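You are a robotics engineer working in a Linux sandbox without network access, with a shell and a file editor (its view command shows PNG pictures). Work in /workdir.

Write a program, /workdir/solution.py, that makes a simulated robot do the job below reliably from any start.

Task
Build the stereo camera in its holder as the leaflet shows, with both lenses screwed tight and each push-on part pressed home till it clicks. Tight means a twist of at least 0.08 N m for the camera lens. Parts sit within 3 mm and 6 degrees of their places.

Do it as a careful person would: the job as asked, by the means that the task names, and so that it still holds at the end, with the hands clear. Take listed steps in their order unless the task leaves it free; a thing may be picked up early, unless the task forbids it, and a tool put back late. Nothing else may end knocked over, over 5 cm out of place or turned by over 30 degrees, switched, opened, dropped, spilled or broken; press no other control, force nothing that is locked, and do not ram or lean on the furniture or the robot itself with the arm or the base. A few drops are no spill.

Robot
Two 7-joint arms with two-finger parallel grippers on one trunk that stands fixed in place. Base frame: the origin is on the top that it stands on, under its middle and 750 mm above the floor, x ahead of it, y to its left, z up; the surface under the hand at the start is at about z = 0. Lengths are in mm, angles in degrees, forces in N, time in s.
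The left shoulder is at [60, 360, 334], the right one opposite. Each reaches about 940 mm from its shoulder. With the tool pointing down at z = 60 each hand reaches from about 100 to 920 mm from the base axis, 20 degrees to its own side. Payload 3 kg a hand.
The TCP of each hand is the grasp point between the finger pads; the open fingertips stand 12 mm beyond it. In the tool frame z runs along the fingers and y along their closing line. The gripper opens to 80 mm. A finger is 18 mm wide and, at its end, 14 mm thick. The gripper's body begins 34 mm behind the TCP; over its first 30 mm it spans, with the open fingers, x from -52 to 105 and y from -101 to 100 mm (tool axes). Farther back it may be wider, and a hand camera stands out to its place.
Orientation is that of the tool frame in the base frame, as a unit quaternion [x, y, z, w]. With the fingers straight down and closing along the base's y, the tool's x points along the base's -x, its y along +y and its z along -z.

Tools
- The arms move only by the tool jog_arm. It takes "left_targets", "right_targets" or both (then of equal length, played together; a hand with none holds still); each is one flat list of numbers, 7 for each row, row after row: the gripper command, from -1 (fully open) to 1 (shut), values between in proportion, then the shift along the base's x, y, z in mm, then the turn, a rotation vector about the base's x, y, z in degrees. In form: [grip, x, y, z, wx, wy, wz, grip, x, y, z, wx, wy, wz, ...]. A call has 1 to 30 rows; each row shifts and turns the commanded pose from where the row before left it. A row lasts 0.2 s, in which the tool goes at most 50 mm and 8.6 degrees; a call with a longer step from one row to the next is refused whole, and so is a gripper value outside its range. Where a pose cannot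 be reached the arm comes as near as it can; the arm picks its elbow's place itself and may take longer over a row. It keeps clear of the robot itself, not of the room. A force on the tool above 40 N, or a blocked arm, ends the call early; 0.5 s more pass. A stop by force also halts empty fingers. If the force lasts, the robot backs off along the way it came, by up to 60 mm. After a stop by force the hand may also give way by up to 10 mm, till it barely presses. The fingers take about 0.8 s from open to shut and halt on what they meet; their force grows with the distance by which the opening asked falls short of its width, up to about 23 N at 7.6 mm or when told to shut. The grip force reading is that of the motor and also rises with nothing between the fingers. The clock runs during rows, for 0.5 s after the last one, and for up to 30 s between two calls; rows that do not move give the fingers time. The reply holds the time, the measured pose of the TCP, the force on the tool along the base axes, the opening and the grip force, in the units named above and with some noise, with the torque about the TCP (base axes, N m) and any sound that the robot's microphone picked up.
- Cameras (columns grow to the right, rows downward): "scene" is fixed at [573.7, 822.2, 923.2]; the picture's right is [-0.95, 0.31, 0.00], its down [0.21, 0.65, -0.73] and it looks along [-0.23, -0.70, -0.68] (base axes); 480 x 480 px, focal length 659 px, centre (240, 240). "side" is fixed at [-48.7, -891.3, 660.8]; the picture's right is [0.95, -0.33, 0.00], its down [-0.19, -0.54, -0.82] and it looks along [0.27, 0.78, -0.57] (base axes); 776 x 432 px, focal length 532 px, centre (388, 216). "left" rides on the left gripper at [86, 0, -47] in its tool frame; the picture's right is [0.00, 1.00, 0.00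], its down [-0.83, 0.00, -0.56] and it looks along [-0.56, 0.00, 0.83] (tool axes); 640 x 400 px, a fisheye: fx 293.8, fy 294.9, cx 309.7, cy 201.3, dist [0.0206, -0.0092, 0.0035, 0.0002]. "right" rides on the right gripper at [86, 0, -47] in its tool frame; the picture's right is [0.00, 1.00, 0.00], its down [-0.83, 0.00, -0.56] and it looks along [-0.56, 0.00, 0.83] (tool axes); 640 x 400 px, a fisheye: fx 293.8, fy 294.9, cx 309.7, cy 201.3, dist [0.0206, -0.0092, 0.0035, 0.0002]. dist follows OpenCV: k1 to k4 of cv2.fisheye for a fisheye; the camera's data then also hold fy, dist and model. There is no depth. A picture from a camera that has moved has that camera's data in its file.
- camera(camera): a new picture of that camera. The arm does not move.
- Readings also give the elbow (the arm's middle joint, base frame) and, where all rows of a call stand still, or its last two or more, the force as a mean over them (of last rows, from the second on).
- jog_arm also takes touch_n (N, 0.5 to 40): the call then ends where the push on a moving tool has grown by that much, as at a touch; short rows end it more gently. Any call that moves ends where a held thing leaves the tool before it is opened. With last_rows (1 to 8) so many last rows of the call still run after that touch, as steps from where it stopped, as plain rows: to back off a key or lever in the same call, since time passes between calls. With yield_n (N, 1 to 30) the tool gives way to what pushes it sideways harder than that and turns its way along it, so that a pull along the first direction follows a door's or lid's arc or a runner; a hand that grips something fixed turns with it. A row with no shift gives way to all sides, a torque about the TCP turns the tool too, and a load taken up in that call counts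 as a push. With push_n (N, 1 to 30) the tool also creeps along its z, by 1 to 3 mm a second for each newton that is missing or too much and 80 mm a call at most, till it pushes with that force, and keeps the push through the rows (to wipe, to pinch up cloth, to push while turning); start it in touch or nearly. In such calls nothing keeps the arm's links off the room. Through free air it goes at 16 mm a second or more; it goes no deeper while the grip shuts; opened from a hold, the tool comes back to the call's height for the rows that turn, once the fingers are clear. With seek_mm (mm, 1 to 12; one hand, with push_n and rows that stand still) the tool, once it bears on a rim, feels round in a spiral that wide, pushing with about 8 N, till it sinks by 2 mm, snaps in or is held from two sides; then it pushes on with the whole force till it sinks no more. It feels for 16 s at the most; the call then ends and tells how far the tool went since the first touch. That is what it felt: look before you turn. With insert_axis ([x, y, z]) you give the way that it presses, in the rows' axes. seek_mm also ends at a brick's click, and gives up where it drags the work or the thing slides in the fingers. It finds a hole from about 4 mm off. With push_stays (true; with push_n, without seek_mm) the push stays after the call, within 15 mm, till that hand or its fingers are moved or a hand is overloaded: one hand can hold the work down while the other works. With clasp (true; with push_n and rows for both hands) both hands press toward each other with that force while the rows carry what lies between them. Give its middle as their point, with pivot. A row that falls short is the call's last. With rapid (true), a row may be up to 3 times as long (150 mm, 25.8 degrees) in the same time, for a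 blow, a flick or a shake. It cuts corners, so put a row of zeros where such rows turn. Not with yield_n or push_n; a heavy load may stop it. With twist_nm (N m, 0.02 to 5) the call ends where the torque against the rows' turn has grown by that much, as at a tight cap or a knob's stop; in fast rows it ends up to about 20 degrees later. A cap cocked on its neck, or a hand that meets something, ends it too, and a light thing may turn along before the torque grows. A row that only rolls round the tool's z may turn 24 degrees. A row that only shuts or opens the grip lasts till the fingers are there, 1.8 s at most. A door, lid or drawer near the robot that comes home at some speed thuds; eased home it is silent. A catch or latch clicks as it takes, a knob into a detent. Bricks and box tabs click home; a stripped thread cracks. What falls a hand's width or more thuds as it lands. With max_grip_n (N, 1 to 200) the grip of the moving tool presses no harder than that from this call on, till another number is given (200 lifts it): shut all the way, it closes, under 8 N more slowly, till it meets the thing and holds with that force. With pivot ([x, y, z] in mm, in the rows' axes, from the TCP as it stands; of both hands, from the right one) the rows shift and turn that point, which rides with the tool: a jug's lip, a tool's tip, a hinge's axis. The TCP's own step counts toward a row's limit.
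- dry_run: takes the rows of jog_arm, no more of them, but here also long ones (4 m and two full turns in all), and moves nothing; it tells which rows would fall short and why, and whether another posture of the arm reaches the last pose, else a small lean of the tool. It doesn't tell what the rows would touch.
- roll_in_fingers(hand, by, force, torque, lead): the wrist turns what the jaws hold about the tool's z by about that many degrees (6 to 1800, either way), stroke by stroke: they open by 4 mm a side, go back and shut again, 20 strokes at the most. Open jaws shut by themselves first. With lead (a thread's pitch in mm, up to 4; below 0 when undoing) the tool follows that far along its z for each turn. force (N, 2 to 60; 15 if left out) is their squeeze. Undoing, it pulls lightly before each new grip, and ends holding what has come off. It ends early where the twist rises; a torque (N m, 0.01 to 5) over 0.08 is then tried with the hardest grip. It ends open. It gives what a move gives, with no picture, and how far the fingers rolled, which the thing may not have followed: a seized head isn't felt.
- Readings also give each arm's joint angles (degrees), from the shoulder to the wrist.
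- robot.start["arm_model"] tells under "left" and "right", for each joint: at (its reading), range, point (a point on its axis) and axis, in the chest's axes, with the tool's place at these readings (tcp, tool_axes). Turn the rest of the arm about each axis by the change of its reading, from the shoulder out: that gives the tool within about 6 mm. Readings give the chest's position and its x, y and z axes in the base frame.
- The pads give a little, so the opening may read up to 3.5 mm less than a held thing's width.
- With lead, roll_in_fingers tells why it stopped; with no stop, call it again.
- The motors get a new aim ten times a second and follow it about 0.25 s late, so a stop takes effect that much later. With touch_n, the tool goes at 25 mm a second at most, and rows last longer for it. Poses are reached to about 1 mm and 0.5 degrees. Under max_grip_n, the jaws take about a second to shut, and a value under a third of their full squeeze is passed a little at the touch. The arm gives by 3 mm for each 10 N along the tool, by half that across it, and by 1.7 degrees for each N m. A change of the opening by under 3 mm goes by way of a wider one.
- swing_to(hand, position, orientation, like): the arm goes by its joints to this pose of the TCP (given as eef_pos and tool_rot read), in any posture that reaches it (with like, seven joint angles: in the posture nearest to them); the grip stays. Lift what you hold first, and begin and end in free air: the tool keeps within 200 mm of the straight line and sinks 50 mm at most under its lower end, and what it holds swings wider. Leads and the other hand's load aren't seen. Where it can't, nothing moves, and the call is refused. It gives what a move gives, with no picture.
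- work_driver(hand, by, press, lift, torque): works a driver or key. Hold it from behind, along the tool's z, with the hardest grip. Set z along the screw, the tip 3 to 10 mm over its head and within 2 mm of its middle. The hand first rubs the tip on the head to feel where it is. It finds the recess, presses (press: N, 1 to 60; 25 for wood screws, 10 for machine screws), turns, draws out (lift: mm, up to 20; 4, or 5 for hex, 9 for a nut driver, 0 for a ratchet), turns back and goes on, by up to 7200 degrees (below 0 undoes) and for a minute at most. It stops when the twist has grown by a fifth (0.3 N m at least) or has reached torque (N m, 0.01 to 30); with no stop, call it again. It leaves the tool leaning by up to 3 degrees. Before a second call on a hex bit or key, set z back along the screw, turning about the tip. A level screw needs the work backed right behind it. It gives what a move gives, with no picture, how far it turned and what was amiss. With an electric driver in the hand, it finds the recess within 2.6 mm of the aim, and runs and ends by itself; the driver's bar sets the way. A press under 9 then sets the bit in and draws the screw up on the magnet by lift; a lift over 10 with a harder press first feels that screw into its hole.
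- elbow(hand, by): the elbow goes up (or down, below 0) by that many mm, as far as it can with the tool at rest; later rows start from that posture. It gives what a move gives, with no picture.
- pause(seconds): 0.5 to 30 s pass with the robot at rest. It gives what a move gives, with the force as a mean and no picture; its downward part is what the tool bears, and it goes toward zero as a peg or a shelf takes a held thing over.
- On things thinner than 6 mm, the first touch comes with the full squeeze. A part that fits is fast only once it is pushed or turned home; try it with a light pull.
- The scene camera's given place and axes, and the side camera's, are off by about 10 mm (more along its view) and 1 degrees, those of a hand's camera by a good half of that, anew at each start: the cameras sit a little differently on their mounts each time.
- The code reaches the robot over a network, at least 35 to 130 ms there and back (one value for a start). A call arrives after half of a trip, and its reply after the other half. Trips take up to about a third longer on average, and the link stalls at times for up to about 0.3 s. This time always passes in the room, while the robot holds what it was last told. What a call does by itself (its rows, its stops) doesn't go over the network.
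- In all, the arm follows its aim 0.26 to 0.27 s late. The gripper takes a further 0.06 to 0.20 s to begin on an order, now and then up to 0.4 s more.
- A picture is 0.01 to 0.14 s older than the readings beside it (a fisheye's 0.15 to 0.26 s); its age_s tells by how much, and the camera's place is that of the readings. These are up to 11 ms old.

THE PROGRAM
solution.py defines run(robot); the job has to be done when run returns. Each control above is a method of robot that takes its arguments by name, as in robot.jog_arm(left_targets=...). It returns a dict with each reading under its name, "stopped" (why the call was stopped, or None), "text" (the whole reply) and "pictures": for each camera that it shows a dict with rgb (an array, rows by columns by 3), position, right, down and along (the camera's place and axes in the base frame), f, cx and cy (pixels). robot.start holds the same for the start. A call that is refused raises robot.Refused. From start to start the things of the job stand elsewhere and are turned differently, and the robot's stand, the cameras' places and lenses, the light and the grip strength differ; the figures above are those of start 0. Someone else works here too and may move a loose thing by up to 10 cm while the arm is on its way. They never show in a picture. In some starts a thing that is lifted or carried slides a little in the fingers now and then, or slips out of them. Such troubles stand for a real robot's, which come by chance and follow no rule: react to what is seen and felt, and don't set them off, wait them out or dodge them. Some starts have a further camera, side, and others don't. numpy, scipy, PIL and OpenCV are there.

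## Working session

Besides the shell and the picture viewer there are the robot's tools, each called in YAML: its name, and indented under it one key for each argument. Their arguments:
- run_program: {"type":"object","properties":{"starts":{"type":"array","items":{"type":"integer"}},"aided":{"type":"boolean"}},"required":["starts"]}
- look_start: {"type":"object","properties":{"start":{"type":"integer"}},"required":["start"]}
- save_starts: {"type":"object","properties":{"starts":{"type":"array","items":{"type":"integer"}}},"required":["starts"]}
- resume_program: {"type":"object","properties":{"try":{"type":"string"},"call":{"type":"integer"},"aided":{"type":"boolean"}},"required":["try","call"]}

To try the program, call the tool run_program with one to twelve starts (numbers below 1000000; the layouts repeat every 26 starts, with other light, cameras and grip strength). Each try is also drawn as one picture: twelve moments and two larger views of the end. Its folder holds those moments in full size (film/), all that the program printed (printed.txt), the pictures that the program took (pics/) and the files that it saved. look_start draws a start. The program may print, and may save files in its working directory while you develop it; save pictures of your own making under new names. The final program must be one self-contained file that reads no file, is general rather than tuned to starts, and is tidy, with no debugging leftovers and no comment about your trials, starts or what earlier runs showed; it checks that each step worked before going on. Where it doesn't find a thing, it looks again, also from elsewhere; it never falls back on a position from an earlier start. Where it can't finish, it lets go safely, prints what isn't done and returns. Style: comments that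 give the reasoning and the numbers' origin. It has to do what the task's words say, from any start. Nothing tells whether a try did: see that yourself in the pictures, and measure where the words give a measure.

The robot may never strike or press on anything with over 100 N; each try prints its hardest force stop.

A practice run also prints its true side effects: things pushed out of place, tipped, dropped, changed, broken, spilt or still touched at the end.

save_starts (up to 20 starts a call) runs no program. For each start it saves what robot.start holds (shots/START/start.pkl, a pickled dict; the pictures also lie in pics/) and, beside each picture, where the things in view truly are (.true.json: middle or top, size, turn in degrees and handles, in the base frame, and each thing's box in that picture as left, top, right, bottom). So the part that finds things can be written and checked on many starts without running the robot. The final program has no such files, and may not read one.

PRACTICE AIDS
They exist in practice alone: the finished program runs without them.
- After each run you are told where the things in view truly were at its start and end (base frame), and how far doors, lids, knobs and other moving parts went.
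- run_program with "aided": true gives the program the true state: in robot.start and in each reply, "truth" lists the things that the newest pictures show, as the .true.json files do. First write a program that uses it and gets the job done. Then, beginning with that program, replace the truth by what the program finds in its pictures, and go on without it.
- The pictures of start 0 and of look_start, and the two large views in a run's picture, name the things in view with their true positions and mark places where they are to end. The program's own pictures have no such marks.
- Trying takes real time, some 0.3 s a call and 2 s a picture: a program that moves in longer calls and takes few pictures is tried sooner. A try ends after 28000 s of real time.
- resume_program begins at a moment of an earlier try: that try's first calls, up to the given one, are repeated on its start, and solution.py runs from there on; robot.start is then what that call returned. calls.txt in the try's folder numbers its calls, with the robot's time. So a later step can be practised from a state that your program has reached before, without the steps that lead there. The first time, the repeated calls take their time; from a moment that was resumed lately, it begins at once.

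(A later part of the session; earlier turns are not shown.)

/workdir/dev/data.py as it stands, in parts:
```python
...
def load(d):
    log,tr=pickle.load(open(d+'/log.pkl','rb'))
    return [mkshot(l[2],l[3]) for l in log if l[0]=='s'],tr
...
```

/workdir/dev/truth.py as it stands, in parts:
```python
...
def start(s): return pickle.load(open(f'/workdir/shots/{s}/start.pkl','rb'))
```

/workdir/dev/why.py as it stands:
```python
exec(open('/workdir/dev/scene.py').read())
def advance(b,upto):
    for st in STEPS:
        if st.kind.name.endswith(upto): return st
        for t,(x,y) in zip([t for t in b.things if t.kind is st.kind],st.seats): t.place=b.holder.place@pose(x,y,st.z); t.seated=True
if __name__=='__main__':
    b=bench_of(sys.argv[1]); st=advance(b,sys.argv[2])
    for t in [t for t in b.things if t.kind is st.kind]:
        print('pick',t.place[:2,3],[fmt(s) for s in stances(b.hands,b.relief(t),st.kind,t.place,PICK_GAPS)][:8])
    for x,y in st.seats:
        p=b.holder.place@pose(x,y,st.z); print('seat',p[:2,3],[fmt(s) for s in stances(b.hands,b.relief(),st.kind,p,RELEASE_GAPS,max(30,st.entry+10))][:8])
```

View /workdir/runs/027_start95/film.png

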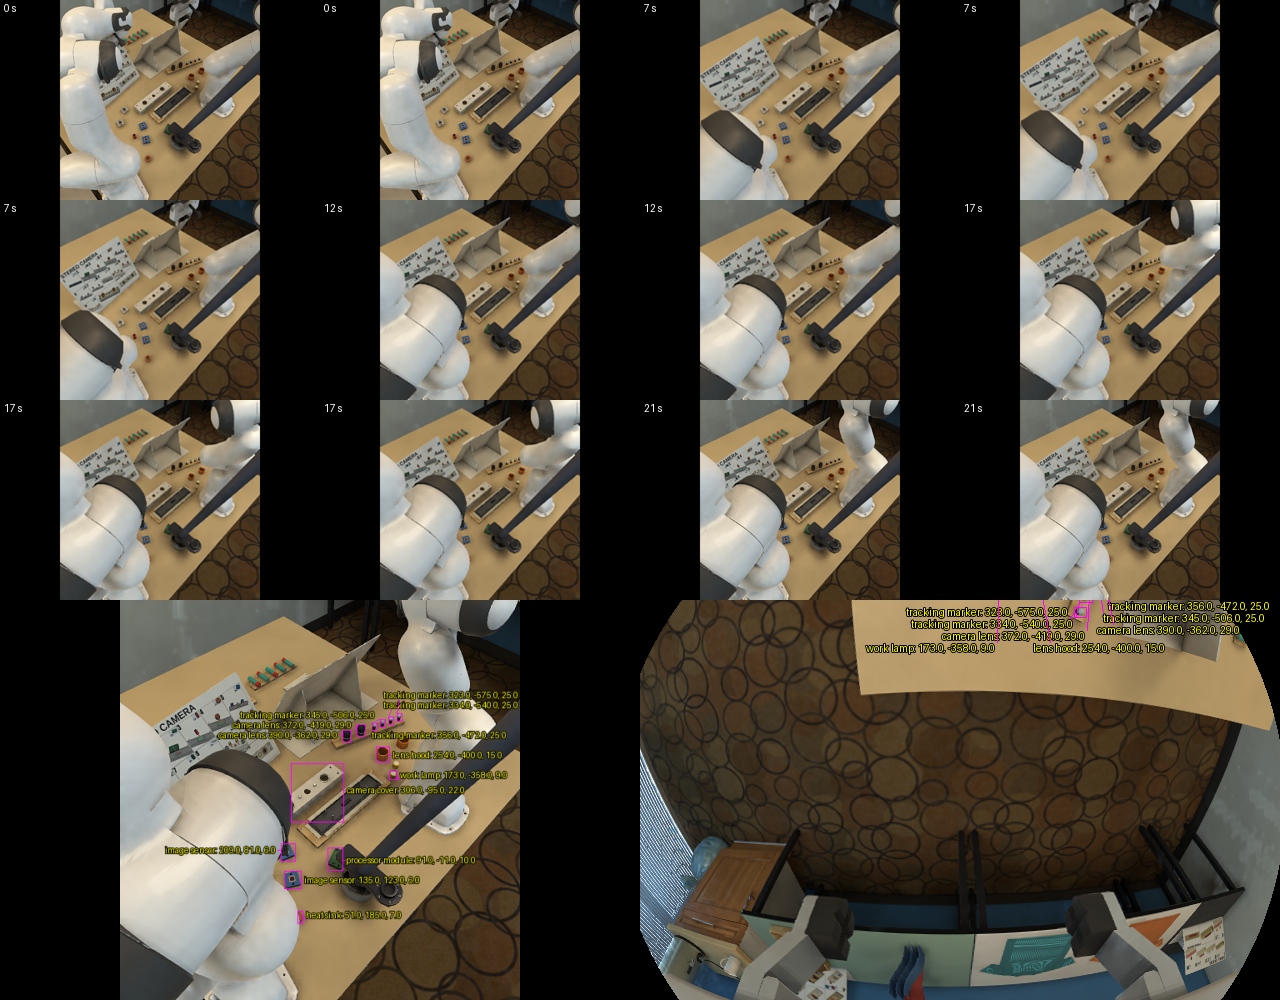

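```bash
cd /workdir; ls shots shots/0 shots/0/pics; python - <<'EOF'
import pickle,glob,numpy as np
np.set_printoptions(precision=0,suppress=True)
for s in sorted(glob.glob('shots/*/start.pkl'),key=lambda p:int(p.split('/')[1])):
    d=pickle.load(open(s,'rb')); p=d['pictures']
    print(s.split('/')[1],np.array(p['scene']['position']),np.array(p['side']['position']) if 'side' in p else None,np.array(d['left_eef_pos']),np.array(d['right_eef_pos']))
EOF
grep "swi " runs/027_start95/spy.txt | sed 's/{.*}//'
```

```text
shots:
0
1
10
11
12
13
14
15
16
17
18
19
2
20
21
22
23
24
25
3
4
5
6
7
8
9

shots/0:
pics
start.pkl

shots/0/pics:
000_left.json
000_left.png
000_left.true.json
000_right.json
000_right.png
000_right.true.json
000_scene.json
000_scene.png
000_scene.true.json
000_side.json
000_side.png
000_side.true.json
0 [574. 822. 923.] [ -49. -891.  661.] [592. -36. 299.] [ 335. -520.  305.]
1 [116. 895. 823.] [-414. 1306. 1326.] [460. 517. 353.] [485.   8. 302.]
2 [ 738. -516.  855.] [-175.  264.  855.] [558.  41. 340.] [ 375. -419.  297.]
3 [579. 608. 729.] [ -37.  -50. 1083.] [666.  12. 318.] [ 440. -501.  323.]
4 [1107.  302. 1496.] [ -295. -1642.   824.] [593. -83. 290.] [ 400. -442.  275.]
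5 [308. 595. 760.] [ -55.  -94. 1068.] [556. -29. 325.] [ 445. -506.  357.]
6 [ 975. -771. 1462.] [ -75.  -56. 1014.] [542.  99. 319.] [ 399. -276.  259.]
7 [ 346. -775.  770.] [ -84.   67. 1117.] [530. 106. 310.] [ 511. -436.  253.]
8 [ 816. -947. 1040.] [-362.  945. 1400.] [656.  16. 354.] [ 410. -451.  357.]
9 [ 699. -517.  913.] [ -73.  102. 1065.] [535.  18. 251.] [ 313. -420.  352.]
10 [ 195. 1300.  915.] [ 280. -632.  722.] [496. 453. 265.] [532.  12. 315.]
11 [474. 477. 896.] [   0.  -93. 1110.] [596. -92. 348.] [ 446. -502.  332.]
12 [-645.  746. 1092.] [716. 642. 956.] [ 95. 778. 342.] [485.  -2. 269.]
13 [-101.  -17.  873.] [502. 500. 748.] [557. -55. 356.] [ 420. -551.  315.]
14 [ 150. -820.  643.] [403. 754. 643.] [514. 102. 352.] [ 570. -367.  352.]
15 [  213. -1236.   822.] [-531. -844. 1510.] [485.  10. 251.] [ 379. -503.  349.]
16 [435. 670. 620.] [ -36.    6. 1046.] [559. -38. 266.] [ 437. -524.  275.]
17 [472. 532. 726.] [ -332. -1494.  1178.] [558. -50. 342.] [ 457. -492.  247.]
18 [470. 884. 979.] [-110.  -85. 1041.] [568. -50. 309.] [ 453. -496.  301.]
19 [-90.  -1. 880.] [239. 777. 646.] [635. 115. 298.] [ 493. -425.  317.]
20 [ 165. 1132.  792.] [ 717. 1411.  980.] [638. 158. 307.] [ 469. -308.  304.]
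21 [ 432. -872.  843.] [  4. 963. 528.] [469. 481. 301.] [513.  48. 343.]
22 [-95. -11. 876.] [531. 585. 763.] [619. -41. 295.] [ 380. -396.  326.]
23 [-92.   4. 878.] [317. 620. 840.] [548. 113. 248.] [ 512. -368.  270.]
24 [-97.   6. 874.] [646. 700. 669.] [628. 138. 341.] [ 441. -345.  266.]
25 [ 437. -583.  625.] [-935.  990.  991.] [435. 511. 336.] [604.  16. 324.]
5 swi l 1 g0.00  t12 [420.2 470.3 559.7] yaw17 tip-0 F [-0.4  0.2  0. ] w 80.0 q [-24 -30   5 115   2  95  -2] 
6 swi r 1 g0.00  t14 [ 419.8 -469.5  560.6] yaw-17 tip-0 F [-0.3  0.2 -0.2] w 80.5 q [-56 -35  25 114  14  98 -15] 
7 swi r 1 g0.00  t20 [  59.8 -699.6  599.7] yaw-90 tip-0 F [-0.2  0.3  1. ] w 80.5 q [-109  -35   12  111    7  103   -8] 
```

```bash
cd /workdir; sed -i 's/b.relief(t),st.kind,t.place/b.relief(t),grasps(st.kind),t.place/; s/b.relief(),st.kind,p,/b.relief(),grasps(st.kind),p,/; s/\[:8\])/[:14])/g' dev/why.py; cp -r runs/026_start95 /tmp/s95; for d in runs/025_start91 runs/026_start95 runs/025_start82; do echo $d; python dev/why.py $d marker; done
```

```text
runs/025_start91
pick [ 340.64 -582.29] ['r y-51 t0 s0 h29 o16 c0.3', 'r y-21 t0 s0 h29 o16 c0.4', 'r y-66 t0 s0 h29 o16 c0.4', 'r y-36 t0 s0 h29 o16 c0.5', 'r y-51 t15 s0 h29 o16 c0.6', 'r y-51 t-15 s0 h29 o16 c0.6', 'r y98 t0 s0 h29 o16 c0.7', 'r y-66 t15 s0 h29 o16 c0.7', 'r y-66 t-15 s0 h29 o16 c0.7', 'r y113 t0 s0 h29 o16 c0.8', 'r y-36 t15 s0 h29 o16 c0.8', 'r y83 t0 s0 h29 o16 c0.9', 'r y128 t0 s0 h29 o16 c0.9', 'r y98 t15 s0 h29 o16 c0.9']
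pick [ 348.4  -547.55] ['r y-56 t0 s0 h29 o16 c0.4', 'r y-71 t0 s0 h29 o16 c0.5', 'r y-41 t0 s0 h29 o16 c0.6', 'r y93 t0 s0 h29 o16 c0.6', 'r y-56 t15 s0 h29 o16 c0.6', 'r y108 t0 s0 h29 o16 c0.7', 'r y-71 t15 s0 h29 o16 c0.7', 'r y-71 t-15 s0 h29 o16 c0.7', 'r y78 t0 s0 h29 o16 c0.8', 'r y123 t0 s0 h29 o16 c0.8', 'r y-41 t15 s0 h29 o16 c0.8', 'r y93 t-15 s0 h29 o16 c0.9', 'r y108 t15 s0 h29 o16 c1.0', 'r y108 t-15 s0 h29 o16 c1.0']
pick [ 356.86 -512.32] ['r y-62 t0 s0 h29 o16 c0.4', 'r y-32 t0 s0 h29 o16 c0.5', 'r y87 t0 s0 h29 o16 c0.6', 'r y-47 t0 s0 h29 o16 c0.6', 'r y-62 t15 s0 h29 o16 c0.7', 'r y72 t0 s0 h29 o16 c0.8', 'r y117 t0 s0 h29 o16 c0.8', 'r y87 t-15 s0 h29 o16 c0.8', 'r y-47 t15 s0 h29 o16 c0.9', 'r y102 t-15 s0 h29 o16 c0.9', 'r y-77 t15 s0 h29 o16 c1.0', 'r y102 t0 s0 h29 o16 c1.0', 'r y-77 t0 s0 h29 o16 c1.0', 'r y72 t15 s0 h29 o16 c1.0']
pick [ 365.19 -477.2 ] ['r y66 t0 s0 h29 o16 c0.9', 'r y66 t15 s0 h29 o16 c1.0', 'r y81 t0 s0 h29 o16 c1.0', 'r y96 t-15 s0 h29 o16 c1.2', 'r y81 t-15 s0 h29 o16 c1.2', 'r y-38 t0 s0 h29 o16 c1.2', 'r y51 t0 s0 h29 o16 c1.3', 'r y-38 t15 s0 h29 o16 c1.3', 'r y-53 t0 s0 h29 o16 c1.3', 'r y-68 t0 s0 h29 o16 c1.4', 'r y-68 t15 s0 h29 o16 c1.5', 'r y81 t15 s0 h29 o16 c1.6', 'r y96 t0 s0 h29 o16 c1.6', 'r y111 t0 s0 h29 o16 c1.7']
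seat [ 216.67 -280.84] ['l y-28 t-15 s0 h29 o10 c3.2', 'l y-28 t-30 s0 h35 o10 c3.2', 'l y-43 t0 s0 h33 o10 c3.5', 'l y-43 t0 s4 h29 o6 c3.8', 'l y-43 t0 s0 h33 o6 c4.0', 'l y-28 t-30 s4 h29 o10 c4.2', 'l y-28 t-15 s0 h34 o10 c4.4', 'l y-43 t0 s4 h29 o10 c4.5', 'l y-43 t0 s4 h33 o10 c4.5', 'l y-28 t-30 s4 h35 o10 c4.9', 'l y-28 t-15 s4 h29 o10 c4.9', 'l y-119 t-15 s-4 h29 o6 c5.0', 'l y-119 t0 s-4 h33 o10 c5.1', 'l y-43 t0 s0 h29 o10 c5.3']
seat [ 182.67 -280.83] ['l y-40 t-30 s0 h29 o10 c1.7', 'l y-55 t-30 s0 h29 o10 c2.2', 'l y-55 t-30 s0 h35 o10 c2.9', 'l y-40 t-30 s0 h35 o10 c2.9', 'l y-41 t-30 s-4 h29 o10 c3.1', 'l y-55 t-30 s4 h29 o10 c3.7', 'l y-40 t-15 s0 h29 o10 c3.8', 'l y-55 t-15 s0 h29 o10 c3.9', 'l y-41 t-30 s-4 h35 o10 c4.3', 'l y-40 t-30 s4 h29 o10 c4.5', 'l y-41 t-15 s-4 h29 o10 c4.7', 'l y-25 t-30 s0 h35 o10 c4.8', 'l y-40 t-30 s4 h35 o10 c4.9', 'l y-56 t-30 s-4 h35 o10 c4.9']
seat [216.72 -38.84] ['r y-4 t0 s0 h29 o10 c0.0', 'r y10 t0 s0 h29 o10 c0.1', 'l y-21 t0 s0 h29 o10 c0.1', 'r y25 t0 s0 h29 o10 c0.2', 'l y-36 t0 s0 h29 o10 c0.2', 'r y-4 t15 s0 h29 o10 c0.3', 'r y10 t15 s0 h29 o10 c0.3', 'l y-51 t0 s0 h29 o10 c0.3', 'l y-6 t0 s0 h29 o10 c0.3', 'r y-19 t0 s0 h29 o10 c0.4', 'l y-36 t15 s0 h29 o10 c0.5', 'l y-36 t-15 s0 h29 o10 c0.5', 'r y40 t0 s0 h29 o10 c0.6', 'l y-51 t15 s0 h29 o10 c0.6']
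seat [182.72 -38.83] ['l y-2 t0 s0 h29 o10 c0.0', 'l y12 t0 s0 h29 o10 c0.1', 'l y-17 t0 s0 h29 o10 c0.1', 'r y20 t0 s0 h29 o10 c0.1', 'r y35 t0 s0 h29 o10 c0.2', 'l y-2 t15 s0 h29 o10 c0.3', 'l y-2 t-15 s0 h29 o10 c0.3', 'l y12 t15 s0 h29 o10 c0.3', 'r y5 t0 s0 h29 o10 c0.3', 'r y50 t0 s0 h29 o10 c0.3', 'l y27 t0 s0 h29 o10 c0.5', 'r y35 t15 s0 h29 o10 c0.5', 'l y-32 t0 s0 h29 o10 c0.5', 'l y12 t-15 s0 h29 o10 c0.6']
runs/026_start95
pick [ 323.62 -575.1 ] ['r y-50 t0 s0 h29 o16 c0.3', 'r y-65 t0 s0 h29 o16 c0.4', 'r y-35 t0 s0 h29 o16 c0.5', 'r y-50 t15 s0 h29 o16 c0.6', 'r y99 t0 s0 h29 o16 c0.7', 'r y-65 t15 s0 h29 o16 c0.7', 'r y69 t0 s0 h29 o16 c0.8', 'r y114 t0 s0 h29 o16 c0.8', 'r y-35 t15 s0 h29 o16 c0.8', 'r y129 t0 s0 h29 o16 c0.9', 'r y84 t0 s0 h29 o16 c0.9', 'r y99 t15 s0 h29 o16 c0.9', 'r y99 t-15 s0 h29 o16 c0.9', 'r y-80 t0 s0 h29 o16 c0.9']
pick [ 334.28 -540.9 ] ['r y-56 t0 s0 h29 o16 c0.4', 'r y-71 t0 s0 h29 o16 c0.5', 'r y-41 t0 s0 h29 o16 c0.6', 'r y93 t0 s0 h29 o16 c0.6', 'r y-56 t15 s0 h29 o16 c0.6', 'r y63 t0 s0 h29 o16 c0.7', 'r y108 t0 s0 h29 o16 c0.7', 'r y-71 t15 s0 h29 o16 c0.7', 'r y78 t0 s0 h29 o16 c0.8', 'r y123 t0 s0 h29 o16 c0.8', 'r y-41 t15 s0 h29 o16 c0.8', 'r y93 t15 s0 h29 o16 c0.9', 'r y93 t-15 s0 h29 o16 c0.9', 'r y108 t-15 s0 h29 o16 c1.0']
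pick [ 345.07 -506.56] ['r y-47 t15 s0 h29 o16 c0.9', 'r y87 t15 s0 h29 o16 c0.9', 'r y102 t-15 s0 h29 o16 c0.9', 'r y-77 t15 s0 h29 o16 c1.0', 'r y-62 t15 s0 h29 o16 c1.0', 'r y72 t15 s0 h29 o16 c1.0', 'r y-62 t0 s0 h29 o16 c1.2', 'r y117 t-15 s0 h29 o16 c1.3', 'r y87 t-15 s0 h29 o16 c1.3', 'r y87 t0 s0 h29 o16 c1.4', 'r y-47 t0 s0 h29 o16 c1.4', 'r y57 t15 s0 h29 o16 c1.4', 'r y132 t-15 s0 h29 o16 c1.4', 'r y102 t0 s0 h29 o16 c1.5']
pick [ 355.32 -472.21] ['r y-69 t15 s0 h29 o16 c0.7', 'r y80 t15 s0 h29 o16 c0.8', 'r y-54 t15 s0 h29 o16 c0.9', 'r y65 t15 s0 h29 o16 c1.0', 'r y110 t-15 s0 h29 o16 c1.0', 'r y95 t-15 s0 h29 o16 c1.1', 'r y50 t15 s0 h29 o16 c1.4', 'r y125 t-15 s0 h29 o16 c1.4', 'r y-84 t15 s0 h29 o16 c1.7', 'r y-69 t0 s0 h29 o16 c1.7', 'r y-69 t30 s0 h29 o16 c1.8', 'r y80 t0 s0 h29 o16 c1.8', 'r y95 t0 s0 h29 o16 c1.9', 'r y50 t0 s0 h29 o16 c1.9']
seat [ 217.08 -280.74] ['l y-28 t-15 s0 h29 o10 c3.2', 'l y-28 t-30 s0 h35 o10 c3.2', 'l y-43 t0 s0 h33 o10 c3.5', 'l y-43 t0 s4 h29 o6 c3.7', 'l y-43 t0 s0 h33 o6 c4.0', 'l y-28 t-30 s4 h29 o10 c4.2', 'l y-28 t-15 s0 h34 o10 c4.4', 'l y-43 t0 s4 h29 o10 c4.4', 'l y-43 t0 s4 h33 o10 c4.4', 'l y-28 t-30 s4 h35 o10 c4.9', 'l y-28 t-15 s4 h29 o10 c4.9', 'l y-118 t0 s-4 h33 o10 c5.0', 'l y-118 t-15 s-4 h29 o6 c5.0', 'l y-43 t0 s0 h29 o10 c5.3']
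seat [ 183.08 -280.82] ['l y-40 t-30 s0 h29 o10 c1.7', 'l y-55 t-30 s0 h29 o10 c2.2', 'l y-40 t-30 s0 h35 o10 c2.6', 'l y-55 t-30 s0 h35 o10 c2.9', 'l y-40 t-30 s-4 h29 o10 c3.1', 'l y-40 t-15 s0 h29 o10 c3.5', 'l y-55 t-30 s4 h29 o10 c3.6', 'l y-55 t-15 s0 h29 o10 c3.8', 'l y-40 t-30 s-4 h35 o10 c4.3', 'l y-40 t-30 s4 h29 o10 c4.4', 'l y-40 t-15 s-4 h29 o10 c4.6', 'l y-40 t-15 s0 h34 o10 c4.7', 'l y-40 t-30 s4 h35 o10 c4.8', 'l y-25 t-30 s0 h35 o10 c4.8']
seat [216.49 -38.74] ['r y-3 t0 s0 h29 o10 c0.0', 'r y11 t0 s0 h29 o10 c0.1', 'l y-21 t0 s0 h29 o10 c0.1', 'r y26 t0 s0 h29 o10 c0.2', 'l y-36 t0 s0 h29 o10 c0.2', 'r y-3 t15 s0 h29 o10 c0.3', 'r y11 t15 s0 h29 o10 c0.3', 'l y-51 t0 s0 h29 o10 c0.3', 'l y-6 t0 s0 h29 o10 c0.3', 'r y-18 t0 s0 h29 o10 c0.4', 'l y-36 t15 s0 h29 o10 c0.5', 'l y-36 t-15 s0 h29 o10 c0.5', 'r y41 t0 s0 h29 o10 c0.6', 'l y-51 t15 s0 h29 o10 c0.6']
seat [182.49 -38.82] ['l y-1 t0 s0 h29 o10 c0.0', 'l y13 t0 s0 h29 o10 c0.1', 'l y-16 t0 s0 h29 o10 c0.1', 'r y21 t0 s0 h29 o10 c0.1', 'r y36 t0 s0 h29 o10 c0.2', 'l y-1 t15 s0 h29 o10 c0.3', 'l y-1 t-15 s0 h29 o10 c0.3', 'l y13 t15 s0 h29 o10 c0.3', 'r y6 t0 s0 h29 o10 c0.3', 'r y51 t0 s0 h29 o10 c0.3', 'l y28 t0 s0 h29 o10 c0.5', 'r y36 t15 s0 h29 o10 c0.5', 'l y-31 t0 s0 h29 o10 c0.5', 'l y13 t-15 s0 h29 o10 c0.6']
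runs/025_start82
pick [ 322.96 -464.59] ['r y-38 t15 s0 h29 o16 c1.0', 'r y-68 t30 s0 h29 o16 c1.5', 'r y-53 t15 s0 h29 o16 c1.7', 'r y-53 t30 s0 h29 o16 c1.7', 'r y141 t-15 s0 h29 o16 c1.7', 'r y126 t-15 s0 h29 o16 c2.1', 'r y126 t-30 s0 h29 o16 c2.1', 'r y66 t30 s0 h29 o16 c2.2', 'r y-38 t15 s0 h34 o16 c2.2', 'r y-23 t15 s0 h34 o16 c2.4', 'r y81 t40 s0 h29 o16 c2.6', 'r y-68 t30 s0 h35 o16 c2.7', 'r y-23 t15 s-4 h29 o16 c2.7', 'r y-38 t30 s0 h35 o16 c2.8']
pick [ 316.73 -535.9 ] ['r y-55 t15 s0 h29 o16 c0.6', 'r y-25 t15 s0 h29 o16 c0.7', 'r y-70 t15 s0 h29 o16 c0.7', 'r y-40 t15 s0 h29 o16 c0.8', 'r y109 t-15 s0 h29 o16 c1.0', 'r y124 t-15 s0 h29 o16 c1.1', 'r y-55 t30 s0 h29 o16 c1.4', 'r y-70 t30 s0 h29 o16 c1.5', 'r y139 t-15 s0 h29 o16 c1.5', 'r y-40 t30 s0 h29 o16 c1.6', 'r y154 t-15 s0 h29 o16 c1.6', 'r y109 t-30 s0 h29 o16 c1.7', 'r y-55 t15 s0 h34 o16 c1.8', 'r y124 t-30 s0 h29 o16 c1.8']
pick [ 313.49 -571.75] ['r y-35 t0 s0 h29 o16 c0.2', 'r y-50 t0 s0 h29 o16 c0.3', 'r y-65 t0 s0 h29 o16 c0.4', 'r y-20 t0 s0 h29 o16 c0.4', 'r y-50 t15 s0 h29 o16 c0.6', 'r y99 t0 s0 h29 o16 c0.7', 'r y-65 t15 s0 h29 o16 c0.7', 'r y-20 t15 s0 h29 o16 c0.7', 'r y114 t0 s0 h29 o16 c0.8', 'r y-35 t15 s0 h29 o16 c0.8', 'r y-5 t0 s0 h29 o16 c0.8', 'r y129 t0 s0 h29 o16 c0.9', 'r y84 t0 s0 h29 o16 c0.9', 'r y-80 t0 s0 h29 o16 c0.9']
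pick [ 319.71 -500.63] ['r y-46 t15 s0 h29 o16 c0.6', 'r y-31 t15 s0 h29 o16 c0.8', 'r y-61 t15 s0 h29 o16 c1.1', 'r y133 t-15 s0 h29 o16 c1.1', 'r y-61 t30 s0 h29 o16 c1.4', 'r y118 t-15 s0 h29 o16 c1.5', 'r y148 t-15 s0 h29 o16 c1.5', 'r y-46 t30 s0 h29 o16 c1.6', 'r y-76 t30 s0 h29 o16 c1.6', 'r y-46 t15 s0 h34 o16 c1.8', 'r y-31 t15 s0 h34 o16 c2.0', 'r y133 t-30 s0 h29 o16 c2.2', 'r y133 t-15 s0 h34 o16 c2.3', 'r y-60 t15 s4 h29 o16 c2.3']
seat [ 216.58 -280.97] ['l y-28 t-30 s0 h35 o10 c3.2', 'l y-28 t-15 s0 h29 o10 c3.2', 'l y-43 t0 s0 h33 o10 c3.5', 'l y-43 t0 s4 h29 o6 c3.8', 'l y-43 t0 s0 h33 o6 c4.0', 'l y-28 t-30 s4 h29 o10 c4.2', 'l y-28 t-15 s0 h34 o10 c4.4', 'l y-43 t0 s4 h29 o10 c4.5', 'l y-43 t0 s4 h33 o10 c4.5', 'l y-28 t-30 s4 h35 o10 c4.9', 'l y-28 t-15 s4 h29 o10 c5.0', 'l y-119 t-15 s-4 h29 o6 c5.0', 'l y-119 t0 s-4 h33 o10 c5.1', 'l y-43 t-15 s4 h34 o10 c5.2']
seat [ 182.58 -280.96] ['l y-40 t-30 s0 h29 o10 c1.8', 'l y-55 t-30 s0 h29 o10 c2.2', 'l y-40 t-30 s0 h35 o10 c2.7', 'l y-55 t-30 s0 h35 o10 c2.9', 'l y-41 t-30 s-4 h29 o10 c3.1', 'l y-55 t-30 s4 h29 o10 c3.7', 'l y-55 t-15 s0 h29 o10 c3.9', 'l y-40 t-15 s0 h29 o10 c4.0', 'l y-41 t-30 s-4 h35 o10 c4.3', 'l y-40 t-30 s4 h29 o10 c4.5', 'l y-70 t-30 s0 h35 o10 c4.7', 'l y-41 t-15 s-4 h29 o10 c4.7', 'l y-25 t-30 s0 h35 o10 c4.8', 'l y-56 t-30 s-4 h35 o10 c4.9']
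seat [216.63 -38.97] ['r y-4 t0 s0 h29 o10 c0.0', 'r y10 t0 s0 h29 o10 c0.1', 'l y-21 t0 s0 h29 o10 c0.1', 'r y25 t0 s0 h29 o10 c0.2', 'l y-36 t0 s0 h29 o10 c0.2', 'r y-4 t15 s0 h29 o10 c0.3', 'r y10 t15 s0 h29 o10 c0.3', 'l y-51 t0 s0 h29 o10 c0.3', 'l y-6 t0 s0 h29 o10 c0.3', 'r y-19 t0 s0 h29 o10 c0.4', 'l y-36 t15 s0 h29 o10 c0.5', 'l y-36 t-15 s0 h29 o10 c0.5', 'r y40 t0 s0 h29 o10 c0.6', 'l y-51 t15 s0 h29 o10 c0.6']
seat [182.63 -38.96] ['l y-2 t0 s0 h29 o10 c0.0', 'l y12 t0 s0 h29 o10 c0.1', 'l y-17 t0 s0 h29 o10 c0.1', 'r y20 t0 s0 h29 o10 c0.1', 'r y35 t0 s0 h29 o10 c0.2', 'l y-2 t15 s0 h29 o10 c0.3', 'l y-2 t-15 s0 h29 o10 c0.3', 'l y12 t15 s0 h29 o10 c0.3', 'r y5 t0 s0 h29 o10 c0.3', 'r y50 t0 s0 h29 o10 c0.3', 'l y27 t0 s0 h29 o10 c0.5', 'r y35 t15 s0 h29 o10 c0.5', 'l y-32 t0 s0 h29 o10 c0.5', 'l y12 t-15 s0 h29 o10 c0.6']
```

```bash
cd /workdir; ls v | head -80; ls runs; ls runs/001*/pics runs/002*/pics 2>/dev/null | head -60
```

```text
a.png
b.png
m.png
scenes0.png
scenes18.png
scenes9.png
003_start0
004_start0
005_start0
006_start0
007_start0
008_start0
009_start0
010_start0
011_start0
012_start0
013_start0
014_start0
015_start0
016_start0
017_start0
018_start0
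019_start0
020_start0
021_start26
021_start27
021_start30
021_start38
022_start52
022_start53
022_start54
022_start55
022_start56
022_start57
022_start58
022_start59
022_start60
022_start61
022_start62
022_start64
023_start78
023_start80
024_start79
024_start81
024_start82
024_start83
024_start84
024_start85
024_start86
024_start87
024_start88
024_start89
024_start90
024_start91
025_start79
025_start81
025_start82
025_start83
025_start84
025_start85
025_start86
025_start89
025_start90
025_start91
025_start92
025_start93
026_start94
026_start95
027_start95
```

```bash
cd /workdir; ls runs/003_start0/pics | head -30; python - <<'EOF'
import cv2,glob,numpy as np
fs=sorted(glob.glob('runs/003_start0/pics/*.png'))[:20]
ims=[cv2.resize(cv2.imread(f),(320,200)) for f in fs]
for im,f in zip(ims,fs): cv2.putText(im,f[-14:],(5,15),0,.5,(0,255,255),1)
while len(ims)%4: ims.append(ims[0]*0)
cv2.imwrite('v/m.png',np.vstack([np.hstack(ims[i:i+4]) for i in range(0,len(ims),4)]))
EOF
```

```text
000_left.json
000_left.png
000_right.json
000_right.png
000_scene.json
000_scene.png
000_side.json
000_side.png
003_left.json
003_left.png
005_left.json
005_left.png
008_left.json
008_left.png
010_left.json
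010_left.png
012_left.json
012_left.png
015_left.json
015_left.png
017_left.json
017_left.png
019_left.json
019_left.png
021_left.json
021_left.png
024_left.json
024_left.png
026_left.json
026_left.png
```

View /workdir/v/m.png

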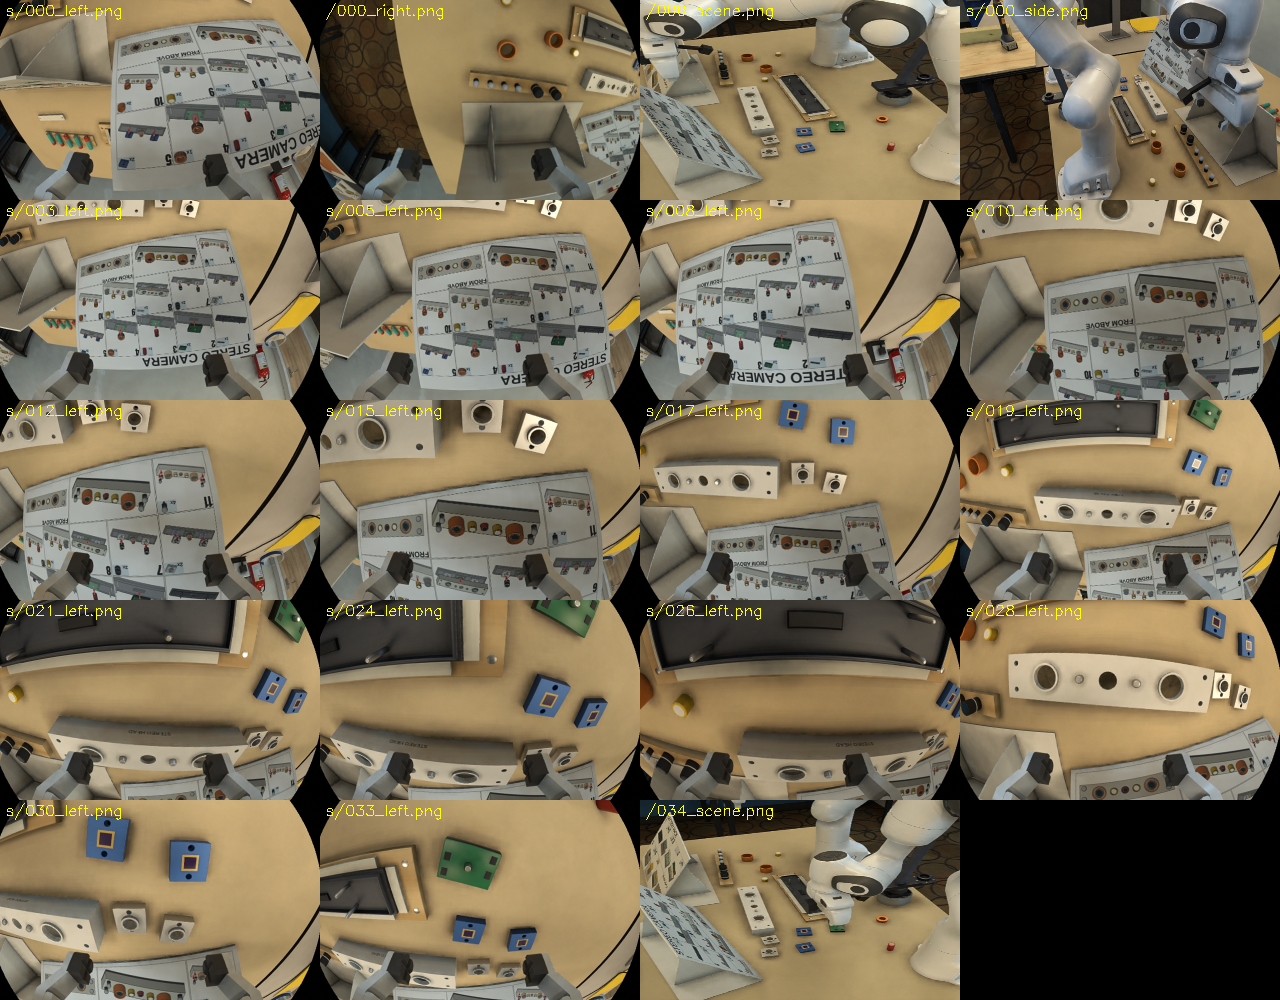

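```bash
cd /workdir; python - <<'EOF'
import cv2,numpy as np
a=cv2.rotate(cv2.imread('runs/003_start0/pics/008_left.png')[20:370,60:480],cv2.ROTATE_180)
b=cv2.rotate(cv2.imread('runs/003_start0/pics/015_left.png')[130:400,60:620],cv2.ROTATE_180)
a=cv2.resize(a,None,fx=3,fy=3,interpolation=cv2.INTER_CUBIC); b=cv2.resize(b,(1260,607),interpolation=cv2.INTER_CUBIC)
cv2.imwrite('v/m.png',np.vstack([a,b]))
EOF
```

```text
(no output)
```

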